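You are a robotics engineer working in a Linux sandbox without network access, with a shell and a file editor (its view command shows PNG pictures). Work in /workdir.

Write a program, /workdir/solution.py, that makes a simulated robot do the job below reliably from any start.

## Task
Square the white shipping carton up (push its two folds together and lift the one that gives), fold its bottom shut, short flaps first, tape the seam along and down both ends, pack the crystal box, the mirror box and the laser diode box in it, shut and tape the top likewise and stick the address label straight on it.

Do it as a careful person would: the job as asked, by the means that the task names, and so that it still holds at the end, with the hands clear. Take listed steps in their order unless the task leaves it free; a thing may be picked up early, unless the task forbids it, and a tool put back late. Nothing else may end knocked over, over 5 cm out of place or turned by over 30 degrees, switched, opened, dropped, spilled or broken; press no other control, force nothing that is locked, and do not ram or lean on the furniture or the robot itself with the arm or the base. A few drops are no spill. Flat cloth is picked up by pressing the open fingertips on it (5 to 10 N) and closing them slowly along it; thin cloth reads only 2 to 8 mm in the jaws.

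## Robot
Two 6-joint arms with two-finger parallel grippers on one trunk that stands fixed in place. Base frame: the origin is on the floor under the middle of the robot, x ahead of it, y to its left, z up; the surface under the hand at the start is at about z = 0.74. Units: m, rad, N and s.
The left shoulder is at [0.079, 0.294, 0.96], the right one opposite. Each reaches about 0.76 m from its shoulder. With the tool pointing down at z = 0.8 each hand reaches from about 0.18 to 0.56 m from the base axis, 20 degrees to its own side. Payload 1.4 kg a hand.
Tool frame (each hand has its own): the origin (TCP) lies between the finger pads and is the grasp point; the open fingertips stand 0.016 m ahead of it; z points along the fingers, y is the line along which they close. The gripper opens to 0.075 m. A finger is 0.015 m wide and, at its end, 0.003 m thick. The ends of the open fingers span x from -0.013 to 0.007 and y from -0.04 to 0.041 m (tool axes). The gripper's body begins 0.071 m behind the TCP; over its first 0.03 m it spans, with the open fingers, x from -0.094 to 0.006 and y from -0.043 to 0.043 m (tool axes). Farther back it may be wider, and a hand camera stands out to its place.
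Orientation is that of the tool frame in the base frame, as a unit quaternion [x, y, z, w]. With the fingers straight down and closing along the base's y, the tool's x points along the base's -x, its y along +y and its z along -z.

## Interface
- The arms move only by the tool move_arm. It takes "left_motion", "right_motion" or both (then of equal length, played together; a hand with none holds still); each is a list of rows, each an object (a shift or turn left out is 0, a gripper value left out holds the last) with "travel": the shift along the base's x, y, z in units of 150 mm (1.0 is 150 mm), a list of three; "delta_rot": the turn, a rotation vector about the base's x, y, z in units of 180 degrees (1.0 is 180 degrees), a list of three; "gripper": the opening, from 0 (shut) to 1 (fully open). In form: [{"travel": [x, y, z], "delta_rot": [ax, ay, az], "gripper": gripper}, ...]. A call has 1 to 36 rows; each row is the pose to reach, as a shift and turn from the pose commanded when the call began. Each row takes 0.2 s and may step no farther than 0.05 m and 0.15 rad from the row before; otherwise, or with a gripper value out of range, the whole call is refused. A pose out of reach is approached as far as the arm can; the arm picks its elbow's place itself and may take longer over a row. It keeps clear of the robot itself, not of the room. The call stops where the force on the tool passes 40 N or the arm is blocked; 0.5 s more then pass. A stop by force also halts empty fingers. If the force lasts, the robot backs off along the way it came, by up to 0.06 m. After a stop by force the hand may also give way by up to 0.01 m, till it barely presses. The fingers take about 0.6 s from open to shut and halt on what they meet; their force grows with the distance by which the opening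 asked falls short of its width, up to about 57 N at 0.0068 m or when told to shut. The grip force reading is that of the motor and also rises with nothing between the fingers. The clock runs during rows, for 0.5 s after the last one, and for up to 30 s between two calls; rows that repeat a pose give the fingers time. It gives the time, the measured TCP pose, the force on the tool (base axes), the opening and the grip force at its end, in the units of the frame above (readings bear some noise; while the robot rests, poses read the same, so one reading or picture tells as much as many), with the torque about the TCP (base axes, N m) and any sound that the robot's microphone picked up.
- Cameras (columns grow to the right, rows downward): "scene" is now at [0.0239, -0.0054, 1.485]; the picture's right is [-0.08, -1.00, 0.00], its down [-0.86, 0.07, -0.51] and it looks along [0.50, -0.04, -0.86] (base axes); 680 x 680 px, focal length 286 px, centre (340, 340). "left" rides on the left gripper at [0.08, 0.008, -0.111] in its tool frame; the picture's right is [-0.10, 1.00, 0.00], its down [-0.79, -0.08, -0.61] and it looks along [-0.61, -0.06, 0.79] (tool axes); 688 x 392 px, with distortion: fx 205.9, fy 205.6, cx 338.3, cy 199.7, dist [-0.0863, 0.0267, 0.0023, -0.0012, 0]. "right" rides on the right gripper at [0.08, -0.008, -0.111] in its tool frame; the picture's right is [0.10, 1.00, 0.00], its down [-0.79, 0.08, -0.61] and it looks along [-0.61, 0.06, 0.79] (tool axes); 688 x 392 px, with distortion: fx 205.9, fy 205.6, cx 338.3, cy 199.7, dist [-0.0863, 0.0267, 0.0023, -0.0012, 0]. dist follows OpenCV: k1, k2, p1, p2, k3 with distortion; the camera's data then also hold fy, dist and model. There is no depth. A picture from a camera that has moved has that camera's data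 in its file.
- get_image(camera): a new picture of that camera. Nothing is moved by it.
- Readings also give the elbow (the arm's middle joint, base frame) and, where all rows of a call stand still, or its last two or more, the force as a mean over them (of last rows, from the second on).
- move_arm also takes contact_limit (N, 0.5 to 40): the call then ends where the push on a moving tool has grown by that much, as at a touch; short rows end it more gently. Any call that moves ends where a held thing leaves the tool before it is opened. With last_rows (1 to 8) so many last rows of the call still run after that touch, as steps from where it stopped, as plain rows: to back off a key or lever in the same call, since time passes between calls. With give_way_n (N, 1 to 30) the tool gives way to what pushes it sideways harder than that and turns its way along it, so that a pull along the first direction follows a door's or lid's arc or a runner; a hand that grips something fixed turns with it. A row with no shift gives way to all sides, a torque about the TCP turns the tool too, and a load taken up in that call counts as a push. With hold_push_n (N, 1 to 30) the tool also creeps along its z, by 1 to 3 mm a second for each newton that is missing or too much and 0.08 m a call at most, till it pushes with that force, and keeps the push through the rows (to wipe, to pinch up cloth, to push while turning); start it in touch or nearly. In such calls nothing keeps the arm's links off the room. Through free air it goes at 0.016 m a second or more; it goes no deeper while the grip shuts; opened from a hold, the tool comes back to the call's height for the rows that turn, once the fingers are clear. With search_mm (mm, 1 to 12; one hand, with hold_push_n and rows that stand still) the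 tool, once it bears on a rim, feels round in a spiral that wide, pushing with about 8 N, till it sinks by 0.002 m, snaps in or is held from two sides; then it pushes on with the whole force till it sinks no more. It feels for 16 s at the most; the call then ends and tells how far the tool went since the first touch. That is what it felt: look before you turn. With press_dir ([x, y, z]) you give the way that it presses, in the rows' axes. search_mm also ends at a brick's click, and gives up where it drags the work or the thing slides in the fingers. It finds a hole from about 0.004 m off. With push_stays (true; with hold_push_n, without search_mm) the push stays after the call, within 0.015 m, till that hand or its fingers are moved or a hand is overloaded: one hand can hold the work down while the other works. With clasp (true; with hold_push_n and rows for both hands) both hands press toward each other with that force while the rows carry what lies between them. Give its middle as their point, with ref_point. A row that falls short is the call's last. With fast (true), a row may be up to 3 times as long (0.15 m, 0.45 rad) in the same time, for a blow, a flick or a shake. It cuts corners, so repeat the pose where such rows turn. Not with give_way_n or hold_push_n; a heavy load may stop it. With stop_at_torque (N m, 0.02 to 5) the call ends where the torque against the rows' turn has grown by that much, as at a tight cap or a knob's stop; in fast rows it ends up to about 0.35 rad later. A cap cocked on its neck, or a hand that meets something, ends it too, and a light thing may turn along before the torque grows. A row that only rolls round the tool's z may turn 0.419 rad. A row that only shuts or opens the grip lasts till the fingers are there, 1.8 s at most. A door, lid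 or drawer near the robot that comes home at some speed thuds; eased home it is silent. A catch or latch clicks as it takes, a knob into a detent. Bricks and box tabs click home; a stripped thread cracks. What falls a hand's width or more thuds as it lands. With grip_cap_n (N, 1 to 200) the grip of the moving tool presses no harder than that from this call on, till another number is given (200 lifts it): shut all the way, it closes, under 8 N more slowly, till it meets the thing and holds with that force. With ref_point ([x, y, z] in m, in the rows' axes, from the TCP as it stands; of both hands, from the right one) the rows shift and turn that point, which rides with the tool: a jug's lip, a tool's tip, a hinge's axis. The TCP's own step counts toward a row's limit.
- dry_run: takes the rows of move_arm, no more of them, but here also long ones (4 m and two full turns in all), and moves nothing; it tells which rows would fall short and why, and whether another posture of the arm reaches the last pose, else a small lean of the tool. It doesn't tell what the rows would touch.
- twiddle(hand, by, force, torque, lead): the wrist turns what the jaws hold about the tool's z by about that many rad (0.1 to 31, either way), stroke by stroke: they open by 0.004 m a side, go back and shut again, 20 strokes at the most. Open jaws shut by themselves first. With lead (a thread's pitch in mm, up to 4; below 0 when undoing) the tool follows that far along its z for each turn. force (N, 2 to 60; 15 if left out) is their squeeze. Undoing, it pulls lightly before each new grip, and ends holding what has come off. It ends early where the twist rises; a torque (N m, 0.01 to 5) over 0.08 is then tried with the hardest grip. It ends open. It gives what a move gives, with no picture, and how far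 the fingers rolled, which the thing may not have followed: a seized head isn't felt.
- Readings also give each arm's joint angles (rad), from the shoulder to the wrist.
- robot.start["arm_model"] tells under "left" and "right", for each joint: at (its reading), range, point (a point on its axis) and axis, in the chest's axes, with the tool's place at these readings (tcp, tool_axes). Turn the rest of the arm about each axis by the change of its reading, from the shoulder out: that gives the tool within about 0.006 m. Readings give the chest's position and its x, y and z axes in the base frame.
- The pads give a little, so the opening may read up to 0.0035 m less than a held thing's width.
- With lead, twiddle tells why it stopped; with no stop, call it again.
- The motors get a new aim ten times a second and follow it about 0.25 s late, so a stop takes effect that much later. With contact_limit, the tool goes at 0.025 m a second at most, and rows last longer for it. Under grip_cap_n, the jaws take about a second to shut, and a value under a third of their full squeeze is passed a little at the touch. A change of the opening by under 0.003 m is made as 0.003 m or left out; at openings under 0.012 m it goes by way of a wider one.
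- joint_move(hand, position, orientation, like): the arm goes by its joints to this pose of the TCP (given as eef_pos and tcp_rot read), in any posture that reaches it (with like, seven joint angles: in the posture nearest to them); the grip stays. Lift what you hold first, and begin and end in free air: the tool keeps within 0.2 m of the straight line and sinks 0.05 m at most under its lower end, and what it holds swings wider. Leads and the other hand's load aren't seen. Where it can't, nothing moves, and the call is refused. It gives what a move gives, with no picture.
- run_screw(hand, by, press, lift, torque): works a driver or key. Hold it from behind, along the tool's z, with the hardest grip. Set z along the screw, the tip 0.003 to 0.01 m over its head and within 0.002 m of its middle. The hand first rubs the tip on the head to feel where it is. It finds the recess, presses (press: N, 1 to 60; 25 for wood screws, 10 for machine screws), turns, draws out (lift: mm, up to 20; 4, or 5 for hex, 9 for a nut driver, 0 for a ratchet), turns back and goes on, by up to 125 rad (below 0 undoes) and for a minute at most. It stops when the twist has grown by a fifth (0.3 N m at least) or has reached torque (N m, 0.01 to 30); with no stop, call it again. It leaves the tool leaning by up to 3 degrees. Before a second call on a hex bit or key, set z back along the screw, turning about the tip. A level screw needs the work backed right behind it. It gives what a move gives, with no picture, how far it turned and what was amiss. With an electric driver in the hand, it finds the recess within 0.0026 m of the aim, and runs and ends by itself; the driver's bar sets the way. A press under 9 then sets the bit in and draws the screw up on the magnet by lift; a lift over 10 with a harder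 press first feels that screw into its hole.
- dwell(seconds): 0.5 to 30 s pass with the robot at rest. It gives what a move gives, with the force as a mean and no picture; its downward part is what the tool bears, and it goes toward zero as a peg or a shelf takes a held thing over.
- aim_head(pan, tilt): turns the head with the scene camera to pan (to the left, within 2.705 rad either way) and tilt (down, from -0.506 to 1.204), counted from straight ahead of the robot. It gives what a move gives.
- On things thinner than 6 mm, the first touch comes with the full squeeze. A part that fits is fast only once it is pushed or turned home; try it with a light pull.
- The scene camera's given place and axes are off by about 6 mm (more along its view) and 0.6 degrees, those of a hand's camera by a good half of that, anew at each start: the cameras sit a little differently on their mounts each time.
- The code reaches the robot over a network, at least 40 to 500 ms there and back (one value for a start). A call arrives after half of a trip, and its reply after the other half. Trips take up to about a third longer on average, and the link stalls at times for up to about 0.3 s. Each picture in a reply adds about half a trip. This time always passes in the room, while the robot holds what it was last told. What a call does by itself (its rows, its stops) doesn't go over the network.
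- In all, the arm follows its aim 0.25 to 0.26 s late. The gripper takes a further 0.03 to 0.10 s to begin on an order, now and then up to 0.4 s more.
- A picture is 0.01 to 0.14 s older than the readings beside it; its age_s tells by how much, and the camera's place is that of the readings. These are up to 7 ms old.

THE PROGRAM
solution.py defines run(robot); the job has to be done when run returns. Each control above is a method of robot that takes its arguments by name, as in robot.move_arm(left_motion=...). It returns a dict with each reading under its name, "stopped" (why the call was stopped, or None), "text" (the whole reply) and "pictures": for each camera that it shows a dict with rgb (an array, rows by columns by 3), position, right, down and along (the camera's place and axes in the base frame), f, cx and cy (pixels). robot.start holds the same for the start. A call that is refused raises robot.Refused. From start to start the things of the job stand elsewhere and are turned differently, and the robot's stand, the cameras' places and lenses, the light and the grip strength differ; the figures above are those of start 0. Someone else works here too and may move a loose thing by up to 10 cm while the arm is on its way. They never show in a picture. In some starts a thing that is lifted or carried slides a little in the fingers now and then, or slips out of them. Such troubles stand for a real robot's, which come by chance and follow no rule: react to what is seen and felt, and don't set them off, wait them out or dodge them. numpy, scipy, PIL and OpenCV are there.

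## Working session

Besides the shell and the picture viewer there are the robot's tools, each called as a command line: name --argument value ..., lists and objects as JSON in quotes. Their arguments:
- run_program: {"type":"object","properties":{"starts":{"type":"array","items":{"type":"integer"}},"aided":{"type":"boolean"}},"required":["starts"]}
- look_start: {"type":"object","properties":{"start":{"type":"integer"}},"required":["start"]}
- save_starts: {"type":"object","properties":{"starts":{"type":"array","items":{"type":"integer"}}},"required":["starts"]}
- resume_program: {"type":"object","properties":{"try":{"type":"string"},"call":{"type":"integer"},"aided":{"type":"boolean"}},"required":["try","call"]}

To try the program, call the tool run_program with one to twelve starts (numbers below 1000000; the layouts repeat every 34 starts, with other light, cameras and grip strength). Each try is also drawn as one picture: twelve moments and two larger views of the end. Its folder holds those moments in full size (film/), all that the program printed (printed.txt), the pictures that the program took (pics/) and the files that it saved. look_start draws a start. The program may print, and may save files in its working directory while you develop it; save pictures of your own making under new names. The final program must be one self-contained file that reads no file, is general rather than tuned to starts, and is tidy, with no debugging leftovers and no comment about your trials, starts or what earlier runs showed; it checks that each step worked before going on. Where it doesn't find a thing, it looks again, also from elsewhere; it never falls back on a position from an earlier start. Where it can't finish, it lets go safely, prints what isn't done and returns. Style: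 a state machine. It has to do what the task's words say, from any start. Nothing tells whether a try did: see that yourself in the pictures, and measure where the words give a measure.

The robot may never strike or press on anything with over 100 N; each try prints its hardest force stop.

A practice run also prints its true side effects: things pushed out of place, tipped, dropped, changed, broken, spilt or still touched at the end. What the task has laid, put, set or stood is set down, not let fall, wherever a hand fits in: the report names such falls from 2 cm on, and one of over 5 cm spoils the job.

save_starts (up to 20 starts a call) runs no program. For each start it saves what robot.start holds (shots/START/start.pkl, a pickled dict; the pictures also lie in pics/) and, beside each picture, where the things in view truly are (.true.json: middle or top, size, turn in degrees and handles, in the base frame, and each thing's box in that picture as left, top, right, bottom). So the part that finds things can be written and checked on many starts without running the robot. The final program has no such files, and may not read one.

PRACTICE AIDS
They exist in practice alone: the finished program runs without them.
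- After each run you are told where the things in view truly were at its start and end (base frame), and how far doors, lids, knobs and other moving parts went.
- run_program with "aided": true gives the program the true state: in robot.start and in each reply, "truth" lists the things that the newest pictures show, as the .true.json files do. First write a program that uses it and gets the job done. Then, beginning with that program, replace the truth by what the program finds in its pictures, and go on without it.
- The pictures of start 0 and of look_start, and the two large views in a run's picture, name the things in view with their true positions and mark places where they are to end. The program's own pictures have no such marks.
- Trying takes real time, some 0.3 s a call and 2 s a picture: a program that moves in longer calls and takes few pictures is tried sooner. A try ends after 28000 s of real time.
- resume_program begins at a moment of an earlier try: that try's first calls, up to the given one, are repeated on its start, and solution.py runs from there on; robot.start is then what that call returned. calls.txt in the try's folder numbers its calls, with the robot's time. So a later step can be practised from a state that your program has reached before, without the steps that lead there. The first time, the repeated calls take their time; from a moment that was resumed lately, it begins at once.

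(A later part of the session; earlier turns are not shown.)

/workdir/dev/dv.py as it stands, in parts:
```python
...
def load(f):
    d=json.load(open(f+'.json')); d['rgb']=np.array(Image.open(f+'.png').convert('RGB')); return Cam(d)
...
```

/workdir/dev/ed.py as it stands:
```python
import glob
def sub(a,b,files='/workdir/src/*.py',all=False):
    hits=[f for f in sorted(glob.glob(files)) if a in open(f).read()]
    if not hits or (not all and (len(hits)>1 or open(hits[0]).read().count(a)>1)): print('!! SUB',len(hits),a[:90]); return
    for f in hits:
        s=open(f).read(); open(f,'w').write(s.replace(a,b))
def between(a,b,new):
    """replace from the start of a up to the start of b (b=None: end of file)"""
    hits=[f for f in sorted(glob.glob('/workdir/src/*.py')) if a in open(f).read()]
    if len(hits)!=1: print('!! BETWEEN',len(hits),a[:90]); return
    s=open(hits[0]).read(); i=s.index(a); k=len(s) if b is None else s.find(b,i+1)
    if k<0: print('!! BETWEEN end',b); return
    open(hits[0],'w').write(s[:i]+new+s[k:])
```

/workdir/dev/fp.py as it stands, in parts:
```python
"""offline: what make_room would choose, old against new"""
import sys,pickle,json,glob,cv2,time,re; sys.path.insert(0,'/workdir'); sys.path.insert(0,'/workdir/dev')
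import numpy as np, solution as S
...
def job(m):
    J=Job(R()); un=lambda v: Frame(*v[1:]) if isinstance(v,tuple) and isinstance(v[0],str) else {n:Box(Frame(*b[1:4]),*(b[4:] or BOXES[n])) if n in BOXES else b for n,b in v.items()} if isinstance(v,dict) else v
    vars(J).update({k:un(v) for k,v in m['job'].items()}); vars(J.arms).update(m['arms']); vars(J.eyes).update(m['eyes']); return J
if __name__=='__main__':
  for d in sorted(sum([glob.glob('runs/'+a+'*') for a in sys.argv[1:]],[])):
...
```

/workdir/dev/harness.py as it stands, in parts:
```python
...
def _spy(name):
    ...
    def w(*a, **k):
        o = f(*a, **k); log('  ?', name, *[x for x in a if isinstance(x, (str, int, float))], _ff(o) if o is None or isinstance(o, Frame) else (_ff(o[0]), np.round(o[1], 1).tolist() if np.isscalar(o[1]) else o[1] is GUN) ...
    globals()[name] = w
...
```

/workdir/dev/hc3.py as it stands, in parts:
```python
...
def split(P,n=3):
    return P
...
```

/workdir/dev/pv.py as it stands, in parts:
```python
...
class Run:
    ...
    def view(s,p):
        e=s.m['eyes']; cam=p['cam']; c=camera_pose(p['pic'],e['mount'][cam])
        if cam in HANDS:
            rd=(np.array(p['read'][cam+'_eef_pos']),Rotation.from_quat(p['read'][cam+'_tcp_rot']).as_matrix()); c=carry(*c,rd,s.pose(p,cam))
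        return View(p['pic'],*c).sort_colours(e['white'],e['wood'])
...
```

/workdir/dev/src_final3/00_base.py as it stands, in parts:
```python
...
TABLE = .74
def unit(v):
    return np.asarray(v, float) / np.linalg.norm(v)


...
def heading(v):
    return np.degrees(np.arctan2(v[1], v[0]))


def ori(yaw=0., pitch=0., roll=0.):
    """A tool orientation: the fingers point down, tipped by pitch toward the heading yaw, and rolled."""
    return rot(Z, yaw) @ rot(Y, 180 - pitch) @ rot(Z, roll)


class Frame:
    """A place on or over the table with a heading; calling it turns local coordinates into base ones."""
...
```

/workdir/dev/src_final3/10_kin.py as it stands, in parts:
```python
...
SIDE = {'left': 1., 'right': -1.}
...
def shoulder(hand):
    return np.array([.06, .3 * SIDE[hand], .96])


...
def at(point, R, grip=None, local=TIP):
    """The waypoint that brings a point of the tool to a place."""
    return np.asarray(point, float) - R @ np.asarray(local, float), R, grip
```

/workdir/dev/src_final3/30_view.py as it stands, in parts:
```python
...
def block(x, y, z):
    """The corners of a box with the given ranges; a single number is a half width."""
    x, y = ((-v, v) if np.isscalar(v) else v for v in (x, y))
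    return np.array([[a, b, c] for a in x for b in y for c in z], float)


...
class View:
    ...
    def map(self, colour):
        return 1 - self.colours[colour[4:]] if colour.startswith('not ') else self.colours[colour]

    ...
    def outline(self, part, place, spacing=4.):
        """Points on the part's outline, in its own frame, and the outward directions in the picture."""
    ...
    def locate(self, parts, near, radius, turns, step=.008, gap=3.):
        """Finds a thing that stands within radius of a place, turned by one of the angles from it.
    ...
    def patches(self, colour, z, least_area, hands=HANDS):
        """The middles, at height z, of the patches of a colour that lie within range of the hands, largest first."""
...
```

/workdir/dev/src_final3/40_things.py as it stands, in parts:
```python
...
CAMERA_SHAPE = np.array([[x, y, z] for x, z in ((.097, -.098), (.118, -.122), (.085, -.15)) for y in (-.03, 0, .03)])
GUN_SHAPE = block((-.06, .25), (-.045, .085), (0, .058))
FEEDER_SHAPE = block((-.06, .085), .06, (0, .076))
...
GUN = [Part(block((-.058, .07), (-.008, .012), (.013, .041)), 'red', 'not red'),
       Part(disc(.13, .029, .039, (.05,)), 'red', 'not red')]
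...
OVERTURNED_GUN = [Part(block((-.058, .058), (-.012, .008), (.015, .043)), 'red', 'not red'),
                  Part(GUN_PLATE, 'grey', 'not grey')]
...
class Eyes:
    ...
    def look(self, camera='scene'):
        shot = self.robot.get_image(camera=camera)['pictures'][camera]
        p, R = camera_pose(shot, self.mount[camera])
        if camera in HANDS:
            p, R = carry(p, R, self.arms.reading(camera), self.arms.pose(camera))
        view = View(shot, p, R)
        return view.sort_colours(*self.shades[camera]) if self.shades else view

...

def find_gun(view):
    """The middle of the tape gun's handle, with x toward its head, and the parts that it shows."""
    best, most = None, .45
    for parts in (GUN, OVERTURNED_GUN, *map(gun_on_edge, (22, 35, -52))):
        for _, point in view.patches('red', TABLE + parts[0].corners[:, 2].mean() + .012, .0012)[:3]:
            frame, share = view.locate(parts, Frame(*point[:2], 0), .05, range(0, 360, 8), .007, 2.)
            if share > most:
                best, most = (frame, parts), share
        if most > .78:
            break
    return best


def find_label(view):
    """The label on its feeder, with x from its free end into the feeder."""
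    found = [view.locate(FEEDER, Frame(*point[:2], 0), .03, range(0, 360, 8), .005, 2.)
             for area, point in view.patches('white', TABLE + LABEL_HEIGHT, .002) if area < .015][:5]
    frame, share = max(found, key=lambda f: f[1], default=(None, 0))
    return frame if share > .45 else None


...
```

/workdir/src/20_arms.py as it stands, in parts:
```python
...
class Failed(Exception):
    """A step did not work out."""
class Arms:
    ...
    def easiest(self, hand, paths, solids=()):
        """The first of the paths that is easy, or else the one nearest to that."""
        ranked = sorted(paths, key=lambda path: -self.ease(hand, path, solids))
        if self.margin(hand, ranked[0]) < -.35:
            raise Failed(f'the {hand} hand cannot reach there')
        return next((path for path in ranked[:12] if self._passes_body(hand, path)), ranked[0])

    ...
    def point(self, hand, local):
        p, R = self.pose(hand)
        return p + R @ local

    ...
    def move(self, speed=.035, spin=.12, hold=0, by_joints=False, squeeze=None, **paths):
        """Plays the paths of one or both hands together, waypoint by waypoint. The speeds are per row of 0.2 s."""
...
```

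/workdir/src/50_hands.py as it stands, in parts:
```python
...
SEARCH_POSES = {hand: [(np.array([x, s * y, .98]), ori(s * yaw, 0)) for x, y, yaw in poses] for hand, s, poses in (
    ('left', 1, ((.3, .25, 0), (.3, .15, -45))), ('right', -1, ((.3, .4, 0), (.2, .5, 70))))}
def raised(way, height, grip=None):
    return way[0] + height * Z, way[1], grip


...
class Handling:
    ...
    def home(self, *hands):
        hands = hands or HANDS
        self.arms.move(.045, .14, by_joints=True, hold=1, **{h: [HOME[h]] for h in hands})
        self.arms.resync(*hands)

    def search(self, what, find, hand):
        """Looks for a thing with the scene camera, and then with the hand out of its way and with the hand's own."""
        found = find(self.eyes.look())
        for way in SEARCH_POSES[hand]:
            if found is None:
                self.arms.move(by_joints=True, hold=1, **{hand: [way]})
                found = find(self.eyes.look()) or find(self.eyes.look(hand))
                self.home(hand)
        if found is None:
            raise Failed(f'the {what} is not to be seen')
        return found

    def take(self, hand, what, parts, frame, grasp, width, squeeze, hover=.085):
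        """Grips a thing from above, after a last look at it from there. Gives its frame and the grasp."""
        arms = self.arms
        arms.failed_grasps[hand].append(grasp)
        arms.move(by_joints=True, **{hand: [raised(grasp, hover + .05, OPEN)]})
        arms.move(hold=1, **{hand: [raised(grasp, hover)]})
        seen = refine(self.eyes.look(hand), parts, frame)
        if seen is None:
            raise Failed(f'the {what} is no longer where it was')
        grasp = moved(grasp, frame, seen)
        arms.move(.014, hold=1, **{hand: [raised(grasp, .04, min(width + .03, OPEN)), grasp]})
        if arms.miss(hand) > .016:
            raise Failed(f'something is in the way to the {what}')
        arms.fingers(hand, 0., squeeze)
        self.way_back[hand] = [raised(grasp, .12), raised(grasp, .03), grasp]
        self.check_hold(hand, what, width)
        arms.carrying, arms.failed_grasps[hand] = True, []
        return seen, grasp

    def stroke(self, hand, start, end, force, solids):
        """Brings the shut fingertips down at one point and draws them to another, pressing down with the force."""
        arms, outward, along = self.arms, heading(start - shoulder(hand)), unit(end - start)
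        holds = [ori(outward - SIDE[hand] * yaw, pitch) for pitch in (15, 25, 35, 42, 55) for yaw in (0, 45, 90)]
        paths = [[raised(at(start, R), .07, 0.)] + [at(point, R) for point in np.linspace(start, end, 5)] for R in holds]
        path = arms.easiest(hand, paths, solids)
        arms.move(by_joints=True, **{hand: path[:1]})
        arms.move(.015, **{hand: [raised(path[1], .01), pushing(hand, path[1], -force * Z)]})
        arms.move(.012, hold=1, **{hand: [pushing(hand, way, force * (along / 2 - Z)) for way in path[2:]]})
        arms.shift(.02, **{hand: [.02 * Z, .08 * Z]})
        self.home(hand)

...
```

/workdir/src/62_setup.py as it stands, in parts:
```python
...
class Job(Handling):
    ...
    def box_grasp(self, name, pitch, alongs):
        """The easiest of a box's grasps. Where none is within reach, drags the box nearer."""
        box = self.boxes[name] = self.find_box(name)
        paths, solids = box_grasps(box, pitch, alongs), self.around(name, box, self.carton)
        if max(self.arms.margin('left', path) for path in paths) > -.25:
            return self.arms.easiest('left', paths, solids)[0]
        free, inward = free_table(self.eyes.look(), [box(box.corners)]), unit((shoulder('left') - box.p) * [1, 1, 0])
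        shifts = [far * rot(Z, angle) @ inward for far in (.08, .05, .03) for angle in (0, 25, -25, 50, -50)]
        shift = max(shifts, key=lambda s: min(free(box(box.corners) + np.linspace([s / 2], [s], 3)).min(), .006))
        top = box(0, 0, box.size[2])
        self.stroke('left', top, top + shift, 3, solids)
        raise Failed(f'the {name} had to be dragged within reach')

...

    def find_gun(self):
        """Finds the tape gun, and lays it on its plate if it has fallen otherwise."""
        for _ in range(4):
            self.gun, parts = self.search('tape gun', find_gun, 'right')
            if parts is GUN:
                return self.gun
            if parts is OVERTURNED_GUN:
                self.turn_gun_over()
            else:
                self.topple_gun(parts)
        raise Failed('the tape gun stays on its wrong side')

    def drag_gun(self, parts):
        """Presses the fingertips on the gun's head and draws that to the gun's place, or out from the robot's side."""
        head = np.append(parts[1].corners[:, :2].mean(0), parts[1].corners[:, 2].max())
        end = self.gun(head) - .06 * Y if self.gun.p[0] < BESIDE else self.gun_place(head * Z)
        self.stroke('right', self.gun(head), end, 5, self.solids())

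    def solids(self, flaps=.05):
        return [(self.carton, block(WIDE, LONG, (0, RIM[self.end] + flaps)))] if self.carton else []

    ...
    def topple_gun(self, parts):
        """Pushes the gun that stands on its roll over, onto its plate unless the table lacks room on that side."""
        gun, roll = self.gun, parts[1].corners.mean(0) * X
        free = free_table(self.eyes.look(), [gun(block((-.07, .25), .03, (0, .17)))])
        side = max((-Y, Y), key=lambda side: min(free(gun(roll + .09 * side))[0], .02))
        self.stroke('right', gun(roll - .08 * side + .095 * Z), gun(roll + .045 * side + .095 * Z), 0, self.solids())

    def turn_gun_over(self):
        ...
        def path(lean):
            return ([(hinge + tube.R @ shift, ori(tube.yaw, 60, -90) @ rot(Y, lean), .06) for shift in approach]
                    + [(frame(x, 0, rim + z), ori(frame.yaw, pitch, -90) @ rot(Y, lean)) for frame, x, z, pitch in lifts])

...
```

View /tmp/t.png

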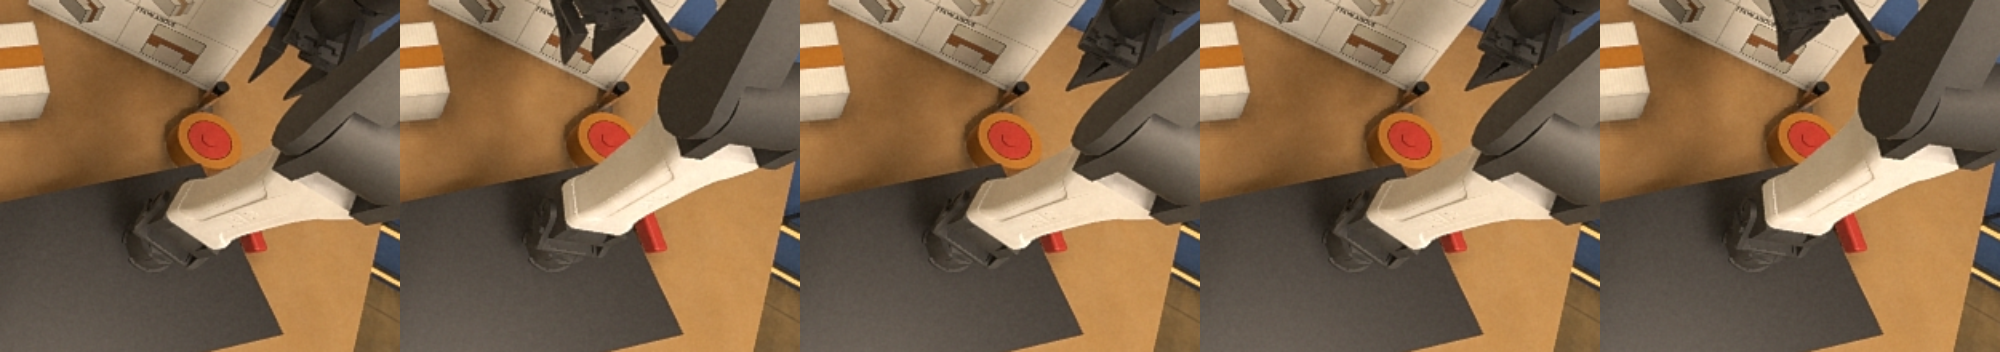

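```bash
cd /workdir; cat > dev/gs.py <<'E'
import sys; sys.path.insert(0,'/workdir/dev')
from fp import *
def shares(view):
    o=[]
    for parts in (GUN, OVERTURNED_GUN, *map(gun_on_edge, (22, 35, -52))):
        L=[view.locate(parts, Frame(*point[:2], 0), .05, range(0, 360, 8), .007, 2.) for _, point in view.patches('red', TABLE + parts[0].corners[:, 2].mean() + .012, .0012)[:3]]
        f,s=max(L,key=lambda x:x[1],default=(None,0)); o.append(f"{s:.2f}"+(f"({f.p[0]:.2f},{f.p[1]:.2f},{f.yaw:.0f})" if s>.4 else ''))
    return ' '.join(o)
if __name__=='__main__':
  for memo,run,nums in (('zz158_start203','179_start203',(854,856,858,867,1051,1062)),('175_start238','178_start238',(277,282,283,289,298)),('175_start237','174_start237',(3,4,5,7,12,16,17,18,19,20))):
    J=job(pickle.load(open(f'runs/{memo}/memo.pkl','rb'))[-1])
    for n in nums:
        J.robot.pic=f'runs/{run}/pics/{n:03d}_scene.png'
        try: print(run,n,shares(J.eyes.look()),flush=True)
        except FileNotFoundError: pass
E
python3 dev/gs.py; grep -n "def locate" -A24 src/30_view.py; grep -n "def patches" -A14 src/30_view.py; grep -n "^def fit" -A42 src/30_view.py; grep -h "find_gun" runs/175_start237/log.txt | cut -c1-70
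```

```text
179_start203 854 0.19 0.24 0.25 0.29 0.32
179_start203 856 0.50(0.08,-0.52,352) 0.21 0.35 0.25 0.54(0.19,-0.44,295)
179_start203 858 0.17 0.23 0.25 0.25 0.31
179_start203 867 0.52(0.08,-0.52,352) 0.20 0.35 0.24 0.54(0.19,-0.44,295)
179_start203 1051 0.50(0.08,-0.52,352) 0.20 0.36 0.29 0.52(0.19,-0.44,295)
179_start203 1062 0.54(0.08,-0.52,352) 0.22 0.38 0.31 0.52(0.19,-0.44,295)
178_start238 277 0.32 0.28 0.51(0.53,-0.58,110) 0.42(0.55,-0.63,119) 0.36
178_start238 282 0.30 0.32 0.60(0.53,-0.58,110) 0.36 0.35
178_start238 283 0.30 0.31 0.55(0.53,-0.58,109) 0.36 0.33
178_start238 289 0.90(0.65,-0.56,97) 0.40(0.64,-0.55,278) 0.41(0.63,-0.54,114) 0.32 0.44(0.52,-0.44,350)
178_start238 298 0.88(0.52,-0.53,124) 0.41(0.53,-0.54,305) 0.30 0.30 0.36
174_start237 3 0.14 0.33 0.29 0.27 0.29
174_start237 4 0.14 0.33 0.24 0.33 0.27
174_start237 5 0.14 0.33 0.22 0.27 0.27
174_start237 7 0.14 0.33 0.25 0.33 0.35
174_start237 12 0.16 0.34 0.21 0.29 0.29
174_start237 16 0.15 0.33 0.23 0.31 0.30
174_start237 17 0.14 0.33 0.22 0.31 0.29
174_start237 18 0.16 0.31 0.23 0.31 0.27
174_start237 19 0.12 0.33 0.21 0.29 0.25
174_start237 20 0.14 0.33 0.23 0.29 0.29
151:    def locate(self, parts, near, radius, turns, step=.008, gap=3.):
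152-        """Finds a thing that stands within radius of a place, turned by one of the angles from it.
153-
154-        Gives its frame and the share of its outline that was found.
155-        """
156-        grid = np.arange(-radius, radius + 1e-9, step)
157-        shifts = np.array([[x, y, 0] for x in grid for y in grid if np.hypot(x, y) <= radius + step])
158-        soft = {k: cv2.blur(self.map(k), (3, 3)) for part in parts for k in (part.inside, part.outside)}
159-        candidates = []
160-        for angle in turns:
161-            frame, score = Frame(*near.p[:2], near.yaw + angle), np.zeros(len(shifts))
162-            for part in parts:
163-                points, normals = self.outline(part, frame, 9.)
164-                if len(points):
165-                    uv = self.px(frame(points) + shifts[:, None])
166-                    inside = sample(soft[part.inside], uv - gap * normals)
167-                    score += (inside * sample(soft[part.outside], uv + gap * normals)).sum(1)
168-            candidates.append((score.max(), frame.pose + shifts[score.argmax()]))
169-        candidates.sort(key=lambda c: -c[0])
170-        pose, share = max((fit([(self, parts, lambda v: Frame(*v))], guess, [.03, .03, 15]) for _, guess in candidates[:3]),
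171-                          key=lambda fitted: fitted[1])
172-        return Frame(*pose), share
173-
174-    def patches(self, colour, z, least_area, hands=HANDS):
175-        """The middles, at height z, of the patches of a colour that lie within range of the hands, largest first."""
174:    def patches(self, colour, z, least_area, hands=HANDS):
175-        """The middles, at height z, of the patches of a colour that lie within range of the hands, largest first."""
176-        _, _, stats, middles = cv2.connectedComponentsWithStats((self.colours[colour] > .5).astype(np.uint8))
177-        found = []
178-        for size, middle in zip(stats[1:, cv2.CC_STAT_AREA], middles[1:]):
179-            point = self.ground(middle, z)[0]
180-            area = size * ((point - self.p) @ self.R[:, 2]) ** 2 / self.focal.prod()
181-            if area > least_area and min(np.linalg.norm((point - shoulder(h))[:2]) for h in hands) < .75:
182-                found.append((area, point))
183-        return sorted(found, key=lambda patch: -patch[0])
184-
185-
186-def fit(cases, guess, spread, reaches=(6, 4, 2.5)):
187-    """Refines the numbers for which, in each case (view, parts, place), place(numbers) lays the parts on their edges.
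188-
186:def fit(cases, guess, spread, reaches=(6, 4, 2.5)):
187-    """Refines the numbers for which, in each case (view, parts, place), place(numbers) lays the parts on their edges.
188-
189-    Gives the numbers and the share of the outlines that was found.
190-    """
191-    values, spread, share = np.array(guess, float), np.array(spread, float), 0.
192-    for reach in reaches:
193-        seen, total = [], 0
194-        for view, parts, place in cases:
195-            marked, placed = [np.zeros((0, 7))], place(values)
196-            for part in parts:
197-                points, normals = view.outline(part, placed)
198-                if len(points):
199-                    marks, found = view.edges(part, view.px(placed(points)), normals, reach)
200-                    marked.append(np.column_stack([points, normals, marks])[found])
201-                total += len(points)
202-            seen.append(np.concatenate(marked))
203-        if sum(map(len, seen)) < 6:
204-            return values, 0.
205-
206-        def misses(v):
207-            return np.concatenate([((view.px(place(v)(s[:, :3])) - s[:, 5:]) * s[:, 3:5]).sum(1)
208-                                   for (view, _, place), s in zip(cases, seen)])
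209-
210-        def costs(v):
211-            miss = misses(v) * 6 / reach
212-            return np.append(np.sign(miss) * np.sqrt(np.log1p(miss ** 2)), (v - guess) / spread)
213-
214-        values = least_squares(costs, values, x_scale=spread, max_nfev=20).x
215-        share = np.sum(abs(misses(values)) < 1.2) / total
216-    return values, share
  ? find_gun None 
  6 [10] search:902<find_gun:1174 r e[-1,0,0] a0 F[0,0,0] g75 m12   | 
  ? find_gun None 
  ? find_gun None 
  10 [20] search:902<find_gun:1174 r e[0,0,1] a1 F[0,0,-1] g75 m13   |
  ? find_gun None 
  ? find_gun ('(0.072,-0.478,348.0)', True) 
  ? find_gun None T(0.371,-0.207,-70.0)
  71 [135] search:902<find_gun:1174 r e[-1,0,0] a0 F[0,0,0] g75 m10   
  ? find_gun None T(0.371,-0.207,-70.0)
  ? find_gun None T(0.371,-0.207,-70.0)
  75 [144] search:902<find_gun:1174 r e[1,1,1] a0 F[0,0,-1] g75 m10   
  ? find_gun None T(0.371,-0.207,-70.0)
  ? find_gun None T(0.371,-0.207,-70.0)
  ? find_gun None T(0.371,-0.207,-70.0)
  82 [156] search:902<find_gun:1174 r e[-1,-1,0] a0 F[0,0,0] g75 m10  
  ? find_gun None T(0.371,-0.207,-70.0)
  ? find_gun None T(0.371,-0.207,-70.0)
  86 [164] search:902<find_gun:1174 r e[0,-1,1] a1 F[0,0,-1] g75 m10  
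  ? find_gun None T(0.371,-0.207,-70.0)
  ? find_gun ('(0.080,-0.475,344.3)', True) T(0.371,-0.207,-70.0)
```

```bash
cd /workdir; python3 - <<'E'
import sys; sys.path.insert(0,'dev')
from ed import *
between("    def search(self, what, find, hand):","    def take(self, hand, what",'''    def views(self, hand):
        """Pictures, for as long as more are asked for: the scene, then with the hand out of its way, and its own."""
        yield self.eyes.look()
        for way in SEARCH_POSES[hand]:
            self.arms.move(by_joints=True, hold=1, **{hand: [way]})
            views = self.eyes.look(), self.eyes.look(hand)
            self.home(hand)
            yield from views

    def search(self, what, find, hand):
        for found in filter(None, map(find, self.views(hand))):
            return found
        raise Failed(f'the {what} is not to be seen')

''')
between("def find_gun(view):","def find_label(view):",'''def find_gun(view, best):
    """The tape gun, where it shows better than in the best sighting so far; else that one.

    A sighting holds the handle's middle with x toward the head, the parts that show, and the share of their outline.
    """
    for parts in (GUN, OVERTURNED_GUN, *map(gun_on_edge, (22, 35, -52))):
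        for _, point in view.patches('red', TABLE + parts[0].corners[:, 2].mean() + .012, .0012)[:3]:
            frame, share = view.locate(parts, Frame(*point[:2], 0), .05, range(0, 360, 8), .007, 2.)
            if share > best[2]:
                best = frame, parts, share
        if best[2] > PLAIN_SIGHT:
            break
    return best


''')
sub("GUN_SHAPE = block(","PLAIN_SIGHT = .78\nGUN_SHAPE = block(")
between("    def find_gun(self):","            if parts is GUN:\n                return self.gun",'''    def look_for_gun(self):
        """The gun's frame and the parts that it shows. One that only seems to have fallen is viewed from all sides."""
        gun, parts, share = None, None, .45
        for view in self.views('right'):
            gun, parts, share = find_gun(view, (gun, parts, share))
            if parts is GUN or share > PLAIN_SIGHT:
                break
        if gun is None:
            raise Failed('the tape gun is not to be seen')
        return gun, parts

    def find_gun(self):
        """Finds the tape gun, and lays it on its plate if it has fallen otherwise."""
        for _ in range(4):
            self.gun, parts = self.look_for_gun()
''')
E
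grep -n "find_gun(\|self.search(" src/*.py | cut -c1-150; sed -i 's/else o\[1\] is GUN), _trc())/else o[1] is GUN), *[round(float(x), 2) for x in (o[2:] if isinstance(o, tuple) else ())], _trc())/' dev/harness.py; python3 dev/build.py resume=zz158_start203:return_gun stop=stick_label,top
```

```text
src/40_things.py:207:def find_gun(view, best):
src/62_setup.py:51:        flat = self.search('flat carton', find_flat, 'right')
src/62_setup.py:52:        self.gun_home = self.find_gun()
src/62_setup.py:53:        self.label = self.search('address label', find_label, 'left')
src/62_setup.py:60:        if self.search('flat carton', find_flat, 'right').off(flat) > .004:
src/62_setup.py:66:        return self.search(name, lambda view: find_box(view, name, self.gun), 'left')
src/62_setup.py:163:            gun, parts, share = find_gun(view, (gun, parts, share))
src/62_setup.py:170:    def find_gun(self):
src/62_setup.py:241:        gun = self.find_gun()
src/62_setup.py:265:            if stands_at(self.find_gun(), self.gun_place, .04):
src/62_setup.py:276:        if self.find_gun().p[0] < BESIDE:
src/62_setup.py:281:            places = self.gun_places((-110, -120, -100, -130), self.search('flat carton', find_flat, 'right')(FLAT[0].corners))
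src/62_setup.py:288:        arms, flat = self.arms, self.search('flat carton', find_flat, 'right')
src/62_setup.py:322:        return self.search('lying carton', find, 'right')
src/62_setup.py:327:        self.carton, self.opening = self.search(
src/64_tape.py:209:        if stands_at(self.find_gun(), self.gun_home, .022):
src/64_tape.py:216:        arms, label = self.arms, self.search('address label', find_label, 'left')
resume zz158_start203 call 790
```

resume_program --try "158_start203" --call 790

```text
start 203: the program ran to its end; ended at 1378 s after 5 calls; force stops 0; side effects: none; picture: runs/180_start203/film.png
truly, at the start (base frame, m): white shipping carton middle [0.371, -0.207, 0.742], turned -160.0 degrees; crystal box middle [0.469, -0.038, 0.757], turned -64.0 degrees; white shipping carton inside top [0.355, -0.165, 0.818], turned -160.0 degrees; mirror box middle [0.407, 0.016, 0.757], turned 141.0 degrees; laser diode box middle [0.551, 0.163, 0.755], turned 34.0 degrees; address label middle [0.615, -0.052, 0.815], turned -114.0 degrees; white shipping carton back wall middle [0.23, -0.258, 0.751], turned to 178.0 degrees (shut 90.0, open 0.0); white shipping carton left wall middle [0.404, -0.195, 0.748], turned to 2.0 degrees (shut 90.0, open 0.0); white shipping carton back top flap middle [0.261, -0.342, 0.751], turned to 0.0 degrees (shut 90.0, open 0.0); white shipping carton front top flap middle [0.401, -0.29, 0.742], turned to 0.0 degrees (shut 90.0, open 0.0); white shipping carton back bottom flap middle [0.199, -0.175, 0.751], turned to 0.0 degrees (shut 90.0, open 0.0); white shipping carton left top flap middle [0.433, -0.274, 0.748], turned to 0.0 degrees (shut 90.0, open 0.0); white shipping carton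 front bottom flap middle [0.34, -0.123, 0.742], turned to 0.0 degrees (shut 90.0, open 0.0); white shipping carton left bottom flap middle [0.374, -0.115, 0.748], turned to 0.0 degrees (shut 90.0, open 0.0); red tape gun middle [0.175, -0.482, 0.769], turned -16.0 degrees; leaflet middle [0.54, -0.514, 0.873], turned -135.0 degrees
truly, at the end (base frame, m): white shipping carton middle [0.503, -0.148, 0.792], turned -96.0 degrees; address label middle [0.615, -0.052, 0.815], turned -114.0 degrees; red tape gun middle [0.178, -0.515, 0.769], turned -8.0 degrees; leaflet middle [0.54, -0.514, 0.873], turned -135.0 degrees; white shipping carton right wall middle [0.416, -0.252, 0.792], turned to 90.0 degrees (shut 90.0, open 0.0); white shipping carton right top flap middle [0.42, -0.214, 0.839], turned to 90.0 degrees (shut 90.0, open 0.0); white shipping carton back top flap middle [0.388, -0.137, 0.843], turned to 90.3 degrees (shut 90.0, open 0.0); white shipping carton back wall middle [0.35, -0.133, 0.792], turned to 90.0 degrees (shut 90.0, open 0.0); white shipping carton left wall middle [0.437, -0.029, 0.792], turned to 90.0 degrees (shut 90.0, open 0.0); white shipping carton left top flap middle [0.433, -0.067, 0.839], turned to 90.0 degrees (shut 90.0, open 0.0); white shipping carton front top flap middle [0.465, -0.144, 0.843], turned to 90.3 degrees (shut 90.0, open 0.0)
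truly, parts that move: white shipping carton back wall turns from 90 (shut) to 0 (open) degrees: 178 at the start, 90 to 178 on the way, 90 at the end; white shipping carton left wall turns from 90 (shut) to 0 (open) degrees: 2 at the start, 2 to 90 on the way, 90 at the end; white shipping carton back top flap turns from 90 (shut) to 0 (open) degrees: 0 at the start, 0 to 90.3 on the way, 90.3 at the end; white shipping carton front top flap turns from 90 (shut) to 0 (open) degrees: 0 at the start, 0 to 90.3 on the way, 90.3 at the end; white shipping carton back bottom flap turns from 90 (shut) to 0 (open) degrees: 0 at the start, 0 to 0 on the way, 0 at the end; white shipping carton left top flap turns from 90 (shut) to 0 (open) degrees: 0 at the start, 0 to 90 on the way, 90 at the end; white shipping carton front bottom flap turns from 90 (shut) to 0 (open) degrees: 0 at the start, 0 to 0 on the way, 0 at the end; white shipping carton left bottom flap turns from 90 (shut) to 0 (open) degrees: 0 at the start, 0 to 0 on the way, 0 at the end
```

```bash
cd /workdir; sed 's/|.*//; s/T(0.*//' runs/180_start203/log.txt | cut -c1-100 | head; for f in $(grep -l "turn_gun_over" runs/*/log.txt); do echo "$f $(grep -B14 -m1 "turn_gun_over" $f | grep "==\|find_gun" | cut -c1-50 | tail -2 | tr '\n' ' ')"; done | tail -14; python3 dev/build.py resume=175_start238:tape stop=check_tape,bottom
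```

```text
== return_gun top call 790 t 1373 
  ? find_gun ('None', False) 0.45 
  792 [1376] views:911<look_for_gun:1231 r e[-3,2,1] a1 F[0,0,0] g44 m10   
  795 [1378] home:904<views:913 r e[-1,0,0] a0 F[0,0,0] g44 m10   
  ? find_gun ('(0.085,-0.519,351.6)', True) 0.54 
== stick_label top call 795 t 1378 
END  {'left': [0.5, 1.8, -1.1, -2.7, -0.0, 3.1, -16.9, -0.2, 8.8], 'right': [-0.2, -0.6, 0.5, -1.3, 
runs/116_start126/log.txt == tape top call 562 t 1102 |    ? find_gun ('(0.415,-0.395,139.1)', False) T(0.6 
runs/129_start57/log.txt == exp top call 660 t 1385 | C[0.519, -0.148, 0.79   ? find_gun ('(0.544,-0.620,272.1)', False) T(0.5 
runs/130_start57/log.txt == exp top call 628 t 1329 | C[0.519, -0.148, 0.79   ? find_gun ('(0.527,-0.624,173.6)', False) T(0.5 
runs/136_start36/log.txt == tape bottom call 290 t 518 | C[0.288, -0.068, 0   ? find_gun ('(0.348,-0.509,106.9)', False) T(0.3 
runs/140_start114/log.txt == tape bottom call 305 t 565 | C[0.496, -0.089, 0   ? find_gun ('(0.430,-0.606,114.7)', False) T(0.4 
runs/149_start137/log.txt == tape bottom call 301 t 664 | C[0.495, -0.095, 0   ? find_gun ('(0.491,-0.574,137.5)', False) T(0.4 
runs/150_start166/log.txt == tape bottom call 216 t 375 | C[0.34, -0.072, 0.   ? find_gun ('(0.435,-0.654,157.5)', False) T(0.4 
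runs/151_start166/log.txt == tape bottom call 216 t 375 |    ? find_gun ('(0.434,-0.653,157.5)', False) T(0.4 
runs/158_start205/log.txt == tape bottom call 323 t 592 | C[0.495, -0.095, 0   ? find_gun ('(0.446,-0.615,143.3)', False) T(0.4 
resume 175_start238 call 224
```

resume_program --try "174_start238" --call 234

```text
start 238: the program ran to its end; ended at 576 s after 62 calls; force stops 0; side effects: none; picture: runs/181_start238/film.png
truly, at the start (base frame, m): white shipping carton middle [0.437, -0.125, 0.742], turned -103.0 degrees; crystal box middle [0.468, 0.185, 0.757], turned 37.0 degrees; white shipping carton inside top [0.394, -0.115, 0.818], turned -103.0 degrees; mirror box middle [0.447, 0.085, 0.757], turned 26.0 degrees; laser diode box middle [0.326, 0.143, 0.755], turned 22.0 degrees; address label middle [0.585, 0.142, 0.815], turned -89.0 degrees; white shipping carton front bottom flap middle [0.35, -0.105, 0.742], turned to 0.0 degrees (shut 90.0, open 0.0); white shipping carton left bottom flap middle [0.362, -0.071, 0.748], turned to 0.0 degrees (shut 90.0, open 0.0); white shipping carton back bottom flap middle [0.316, -0.251, 0.751], turned to 0.0 degrees (shut 90.0, open 0.0); white shipping carton left wall middle [0.445, -0.091, 0.748], turned to 2.0 degrees (shut 90.0, open 0.0); label feeder middle [0.611, 0.143, 0.777], turned -89.0 degrees; white shipping carton back wall middle [0.403, -0.271, 0.751], turned to 178.0 degrees (shut 90.0, open 0.0); white shipping carton left top flap middle [0.528, -0.11, 0.748], turned to 0.0 degrees (shut 90.0, open 0.0); white shipping carton front top flap middle [0.524, -0.145, 0.742], turned to 0.0 degrees (shut 90.0, open 0.0); white shipping carton back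 top flap middle [0.49, -0.291, 0.751], turned to 0.0 degrees (shut 90.0, open 0.0)
truly, at the end (base frame, m): white shipping carton middle [0.335, -0.057, 0.866], turned -89.0 degrees; crystal box middle [0.468, 0.185, 0.757], turned 37.0 degrees; white shipping carton inside top [0.412, -0.056, 0.911], turned -89.0 degrees; mirror box middle [0.392, 0.293, 0.757], turned -25.0 degrees; laser diode box middle [0.35, 0.153, 0.755], turned 89.0 degrees; address label middle [0.585, 0.142, 0.815], turned -89.0 degrees; white shipping carton left wall middle [0.411, 0.056, 0.866], turned to 89.9 degrees (shut 90.0, open 0.0); white shipping carton left bottom flap middle [0.411, 0.018, 0.915], turned to 87.1 degrees (shut 90.0, open 0.0); white shipping carton front bottom flap middle [0.365, -0.057, 0.941], turned to 51.9 degrees (shut 90.0, open 0.0); white shipping carton right wall middle [0.413, -0.168, 0.866], turned to 89.9 degrees (shut 90.0, open 0.0); white shipping carton right bottom flap middle [0.413, -0.13, 0.915], turned to 87.1 degrees (shut 90.0, open 0.0); white shipping carton front top flap middle [0.335, -0.057, 0.778], turned to 0.6 degrees (shut 90.0, open 0.0); white shipping carton right top flap middle [0.413, -0.169, 0.782], turned to -0.9 degrees (shut 90.0, open 0.0); white shipping carton back bottom flap middle [0.459, -0.056, 0.941], turned to 51.9 degrees (shut 90.0, open 0.0)
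truly, parts that move: white shipping carton front bottom flap turns from 90 (shut) to 0 (open) degrees: 0 at the start, 0 to 51.9 on the way, 51.9 at the end; white shipping carton left bottom flap turns from 90 (shut) to 0 (open) degrees: 0 at the start, 0 to 87.1 on the way, 87.1 at the end; white shipping carton back bottom flap turns from 90 (shut) to 0 (open) degrees: 0 at the start, 0 to 51.9 on the way, 51.9 at the end; white shipping carton left wall turns from 90 (shut) to 0 (open) degrees: 2 at the start, 2 to 89.9 on the way, 89.9 at the end; white shipping carton back wall turns from 90 (shut) to 0 (open) degrees: 178 at the start, 90.1 to 178 on the way, 90.1 at the end; white shipping carton left top flap turns from 90 (shut) to 0 (open) degrees: 0 at the start, 0 to 0 on the way, 0 at the end; white shipping carton front top flap turns from 90 (shut) to 0 (open) degrees: 0 at the start, 0 to 0.6 on the way, 0.6 at the end; white shipping carton back top flap turns from 90 (shut) to 0 (open) degrees: 0 at the start, 0 to 0 on the way, 0 at the end
tape: the tape gun stays on its wrong side
```

```bash
cd /workdir; sed 's/|.*//; s/T(0.*//' runs/181_start238/log.txt | grep -v "home:\|views:" | cut -c1-100 | head -44; python3 - <<'E'
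import cv2,glob,numpy as np
a=sorted(glob.glob('/workdir/runs/181_start238/pics/*.png'),key=lambda p:int(p.split('/')[-1].split('_')[0])); print([p.split('/')[-1][:-4] for p in a[:12]])
ims=[cv2.imread(p) for p in a[:10]]
ims=[i[120:512,250:680] if i.shape[0]>400 else i[:,130:560] for i in ims]
cv2.imwrite('/tmp/t.png',cv2.resize(np.vstack([np.hstack(ims[:5]),np.hstack(ims[5:10])]),None,fx=.8,fy=.8))
E
```

```text
== tape bottom call 224 t 445 
  ? find_gun ('(0.529,-0.583,109.9)', False) 0.6 
  ? find_gun ('(0.529,-0.583,109.9)', False) 0.6 
  ? find_gun ('(0.529,-0.583,109.9)', False) 0.6 
  ? find_gun ('(0.529,-0.583,109.9)', False) 0.6 
  ? find_gun ('(0.529,-0.583,109.9)', False) 0.6 
  235 [464] stroke:946<topple_gun:1282 r e[-4,0,2] a0 F[1,0,-1] g0 m31   
  236 [465] stroke:947<topple_gun:1282 r e[-2,-2,4] a1 F[1,0,-2] g0 m46   
  237 [469] stroke:948<topple_gun:1282 r e[-7,-2,6] a0 F[1,0,-2] g0 m31   
  238 [470] stroke:949<topple_gun:1282 r e[-3,0,-4] a1 F[0,0,1] g0 m11   
  ? find_gun ('(0.553,-0.574,92.6)', False) 0.64 
  ? find_gun ('(0.553,-0.574,92.6)', False) 0.64 
  ? find_gun ('(0.553,-0.574,92.6)', False) 0.64 
  ? find_gun ('(0.553,-0.574,93.2)', False) 0.71 
  ? find_gun ('(0.553,-0.574,93.2)', False) 0.71 
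  250 [497] stroke:946<topple_gun:1282 r e[-5,0,1] a0 F[1,0,-1] g0 m44   
  251 [499] stroke:947<topple_gun:1282 r e[-1,0,4] a1 F[1,0,-2] g0 m59   
  252 [502] stroke:948<topple_gun:1282 r e[-7,-1,5] a1 F[2,0,-2] g0 m25   
  253 [504] stroke:949<topple_gun:1282 r e[-4,0,-5] a1 F[0,0,1] g0 m2   
  ? find_gun ('(0.574,-0.574,76.0)', False) 0.7 
  ? find_gun ('(0.574,-0.574,76.0)', False) 0.7 
  ? find_gun ('(0.574,-0.574,76.0)', False) 0.7 
  ? find_gun ('(0.574,-0.574,76.0)', False) 0.7 
  ? find_gun ('(0.574,-0.574,76.0)', False) 0.7 
  265 [529] stroke:946<topple_gun:1282 r e[-3,1,1] a0 F[1,0,-1] g0 m57   
  266 [531] stroke:947<topple_gun:1282 r e[0,0,4] a0 F[1,0,-2] g0 m71   
  267 [534] stroke:948<topple_gun:1282 r e[-3,1,4] a1 F[1,0,-2] g0 m16   
  268 [536] stroke:949<topple_gun:1282 r e[2,1,6] a3 F[0,0,-1] g0 m-6   
  ? find_gun ('(0.589,-0.575,63.3)', False) 0.65 
  ? find_gun ('(0.589,-0.575,63.3)', False) 0.65 
  ? find_gun ('(0.589,-0.575,63.3)', False) 0.65 
  ? find_gun ('(0.589,-0.575,63.5)', False) 0.67 
  ? find_gun ('(0.589,-0.575,63.5)', False) 0.67 
  280 [563] stroke:946<topple_gun:1282 r e[-2,2,1] a1 F[1,0,-1] g0 m60   
  281 [565] stroke:947<topple_gun:1282 r e[0,0,5] a1 F[2,0,-2] g0 m68   
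  282 [568] stroke:948<topple_gun:1282 r e[2,2,6] a1 F[1,0,-1] g0 m6   
  283 [570] stroke:949<topple_gun:1282 r e[-2,3,-7] a4 F[0,0,1] g0 m-11   
!! tape Failed('the tape gun stays on its wrong side')
== check_tape bottom call 286 t 575 
END  {'left': [-0.6, 1.5, -0.6, 5.1, 3.6, 1.3, 19.9, -6.2, 1.0], 'right': [-0.2, -1.7, 1.0, -2.5, 0.
['278_scene', '280_scene', '281_right', '284_scene', '285_right', '287_scene', '293_scene', '295_scene', '296_right', '299_scene', '300_right', '302_scene']
```

View /tmp/t.png

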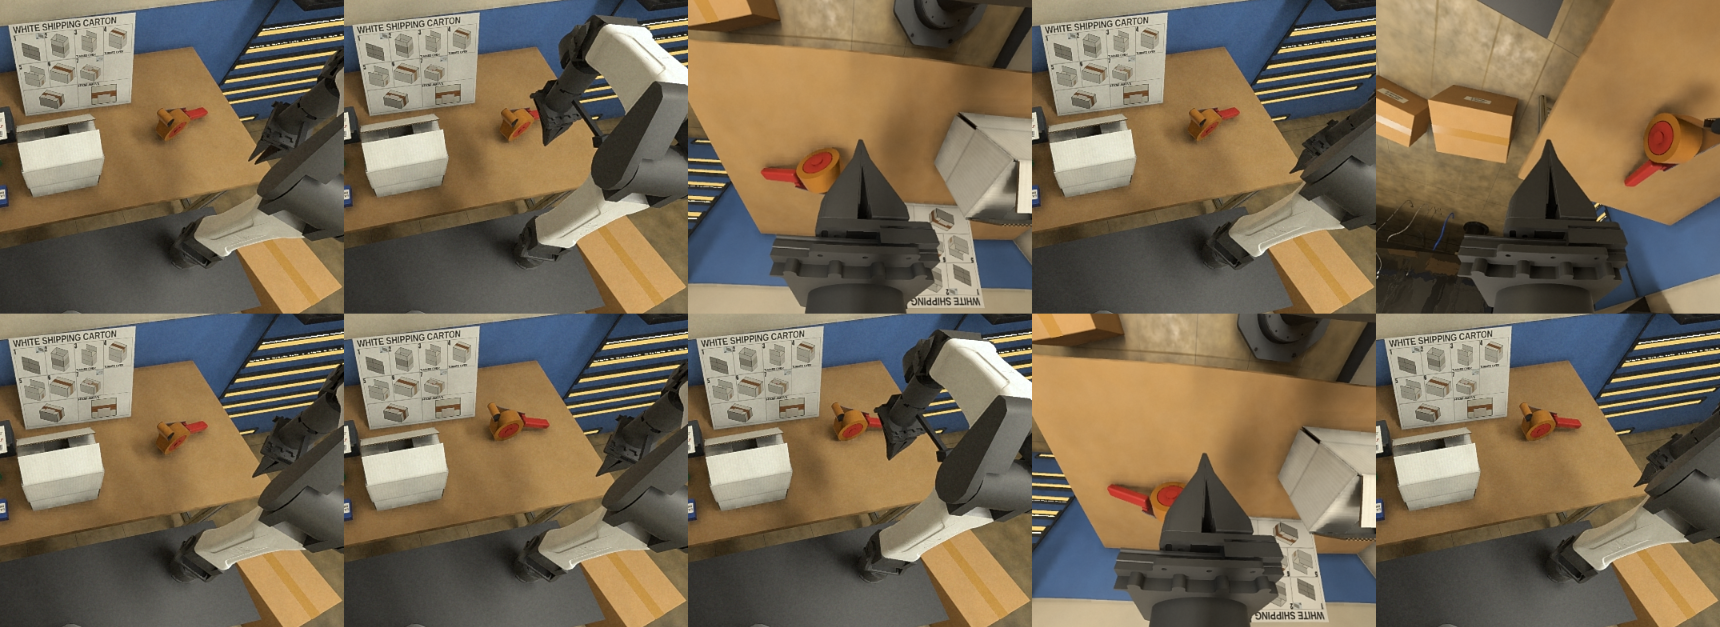

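```bash
cd /workdir; python3 - <<'E'
import sys; sys.path.insert(0,'dev')
from ed import *
between("    def stroke(self, hand, start, end, force, solids):","        path = arms.easiest(hand, paths, solids)\n        arms.move(by_joints=True, **{hand: path[:1]})",'''    def stroke(self, hand, points, force, solids):
        """Brings the shut fingertips down at the first point and draws them through the others, pressing down."""
        arms, outward, along = self.arms, heading(points[0] - shoulder(hand)), unit(points[-1] - points[0])
        holds = [ori(outward - SIDE[hand] * yaw, pitch) for pitch in (15, 25, 35, 42, 55) for yaw in (0, 45, 90)]
        paths = [[raised(at(points[0], R), .07, 0.)] + [at(point, R) for point in points] for R in holds]
''')
sub("self.stroke('left', top, top + shift, 3, solids)","self.stroke('left', np.linspace(top, top + shift, 5), 3, solids)")
sub("self.stroke('right', self.gun(head), end, 5, self.solids())","self.stroke('right', np.linspace(self.gun(head), end, 5), 5, self.solids())")
sub("""        self.stroke('right', gun(roll - .08 * side + .095 * Z), gun(roll + .045 * side + .095 * Z), 0, self.solids())
""","""        arc = [gun(roll + y * side + z * Z) for y, z in ((-.08, .076), (-.035, .076), (.01, .108), (.05, .124))]
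        self.stroke('right', arc, 0, self.solids())
""")
sub('''"""Pushes the gun that stands on its roll over, onto its plate unless the table lacks room on that side."""''','''"""Tips the gun that stands on its roll over with a rising push, onto its plate if the table has room there."""''')
E
python3 dev/build.py resume=175_start238:tape stop=check_tape,bottom
```

```text
resume 175_start238 call 224
```

resume_program --try "174_start238" --call 234

```text
start 238: the program ran to its end; ended at 494 s after 24 calls; force stops 0; side effects: none; picture: runs/182_start238/film.png
truly, at the start (base frame, m): white shipping carton middle [0.437, -0.125, 0.742], turned -103.0 degrees; crystal box middle [0.468, 0.185, 0.757], turned 37.0 degrees; white shipping carton inside top [0.394, -0.115, 0.818], turned -103.0 degrees; mirror box middle [0.447, 0.085, 0.757], turned 26.0 degrees; laser diode box middle [0.326, 0.143, 0.755], turned 22.0 degrees; address label middle [0.585, 0.142, 0.815], turned -89.0 degrees; white shipping carton front bottom flap middle [0.35, -0.105, 0.742], turned to 0.0 degrees (shut 90.0, open 0.0); white shipping carton left bottom flap middle [0.362, -0.071, 0.748], turned to 0.0 degrees (shut 90.0, open 0.0); white shipping carton back bottom flap middle [0.316, -0.251, 0.751], turned to 0.0 degrees (shut 90.0, open 0.0); white shipping carton left wall middle [0.445, -0.091, 0.748], turned to 2.0 degrees (shut 90.0, open 0.0); label feeder middle [0.611, 0.143, 0.777], turned -89.0 degrees; white shipping carton back wall middle [0.403, -0.271, 0.751], turned to 178.0 degrees (shut 90.0, open 0.0); white shipping carton left top flap middle [0.528, -0.11, 0.748], turned to 0.0 degrees (shut 90.0, open 0.0); white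 shipping carton front top flap middle [0.524, -0.145, 0.742], turned to 0.0 degrees (shut 90.0, open 0.0); white shipping carton back top flap middle [0.49, -0.291, 0.751], turned to 0.0 degrees (shut 90.0, open 0.0)
truly, at the end (base frame, m): white shipping carton middle [0.335, -0.057, 0.866], turned -89.0 degrees; crystal box middle [0.468, 0.185, 0.757], turned 37.0 degrees; white shipping carton inside top [0.412, -0.056, 0.911], turned -89.0 degrees; mirror box middle [0.392, 0.293, 0.757], turned -25.0 degrees; laser diode box middle [0.35, 0.153, 0.755], turned 89.0 degrees; address label middle [0.585, 0.142, 0.815], turned -89.0 degrees; red tape gun middle [0.454, -0.471, 0.769], turned 123.0 degrees; white shipping carton left wall middle [0.411, 0.056, 0.866], turned to 89.9 degrees (shut 90.0, open 0.0); white shipping carton left bottom flap middle [0.411, 0.018, 0.915], turned to 87.1 degrees (shut 90.0, open 0.0); white shipping carton right wall middle [0.413, -0.168, 0.866], turned to 89.9 degrees (shut 90.0, open 0.0); white shipping carton front bottom flap middle [0.365, -0.057, 0.941], turned to 51.9 degrees (shut 90.0, open 0.0); white shipping carton right bottom flap middle [0.413, -0.13, 0.915], turned to 87.1 degrees (shut 90.0, open 0.0); white shipping carton right top flap middle [0.413, -0.169, 0.782], turned to -0.9 degrees (shut 90.0, open 0.0); white shipping carton front top flap middle [0.335, -0.057, 0.778], turned to 0.6 degrees (shut 90.0, open 0.0); white shipping carton back bottom flap middle [0.459, -0.056, 0.941], turned to 51.9 degrees (shut 90.0, open 0.0)
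truly, parts that move: white shipping carton front bottom flap turns from 90 (shut) to 0 (open) degrees: 0 at the start, 0 to 51.9 on the way, 51.9 at the end; white shipping carton left bottom flap turns from 90 (shut) to 0 (open) degrees: 0 at the start, 0 to 87.1 on the way, 87.1 at the end; white shipping carton back bottom flap turns from 90 (shut) to 0 (open) degrees: 0 at the start, 0 to 51.9 on the way, 51.9 at the end; white shipping carton left wall turns from 90 (shut) to 0 (open) degrees: 2 at the start, 2 to 89.9 on the way, 89.9 at the end; white shipping carton back wall turns from 90 (shut) to 0 (open) degrees: 178 at the start, 90.1 to 178 on the way, 90.1 at the end; white shipping carton left top flap turns from 90 (shut) to 0 (open) degrees: 0 at the start, 0 to 0 on the way, 0 at the end; white shipping carton front top flap turns from 90 (shut) to 0 (open) degrees: 0 at the start, 0 to 0.6 on the way, 0.6 at the end; white shipping carton back top flap turns from 90 (shut) to 0 (open) degrees: 0 at the start, 0 to 0 on the way, 0 at the end
tape: the tape gun had to be dragged within reach
```

```bash
cd /workdir; grep -c "topple_gun" runs/182_start238/log.txt; tail -1 runs/181_start238/calls.txt; python3 dev/build.py resume=181_start238:check_tape as=tape stop=check_tape,bottom
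```

```text
4
296 575.4 s move_arm
resume 181_start238 call 286
```

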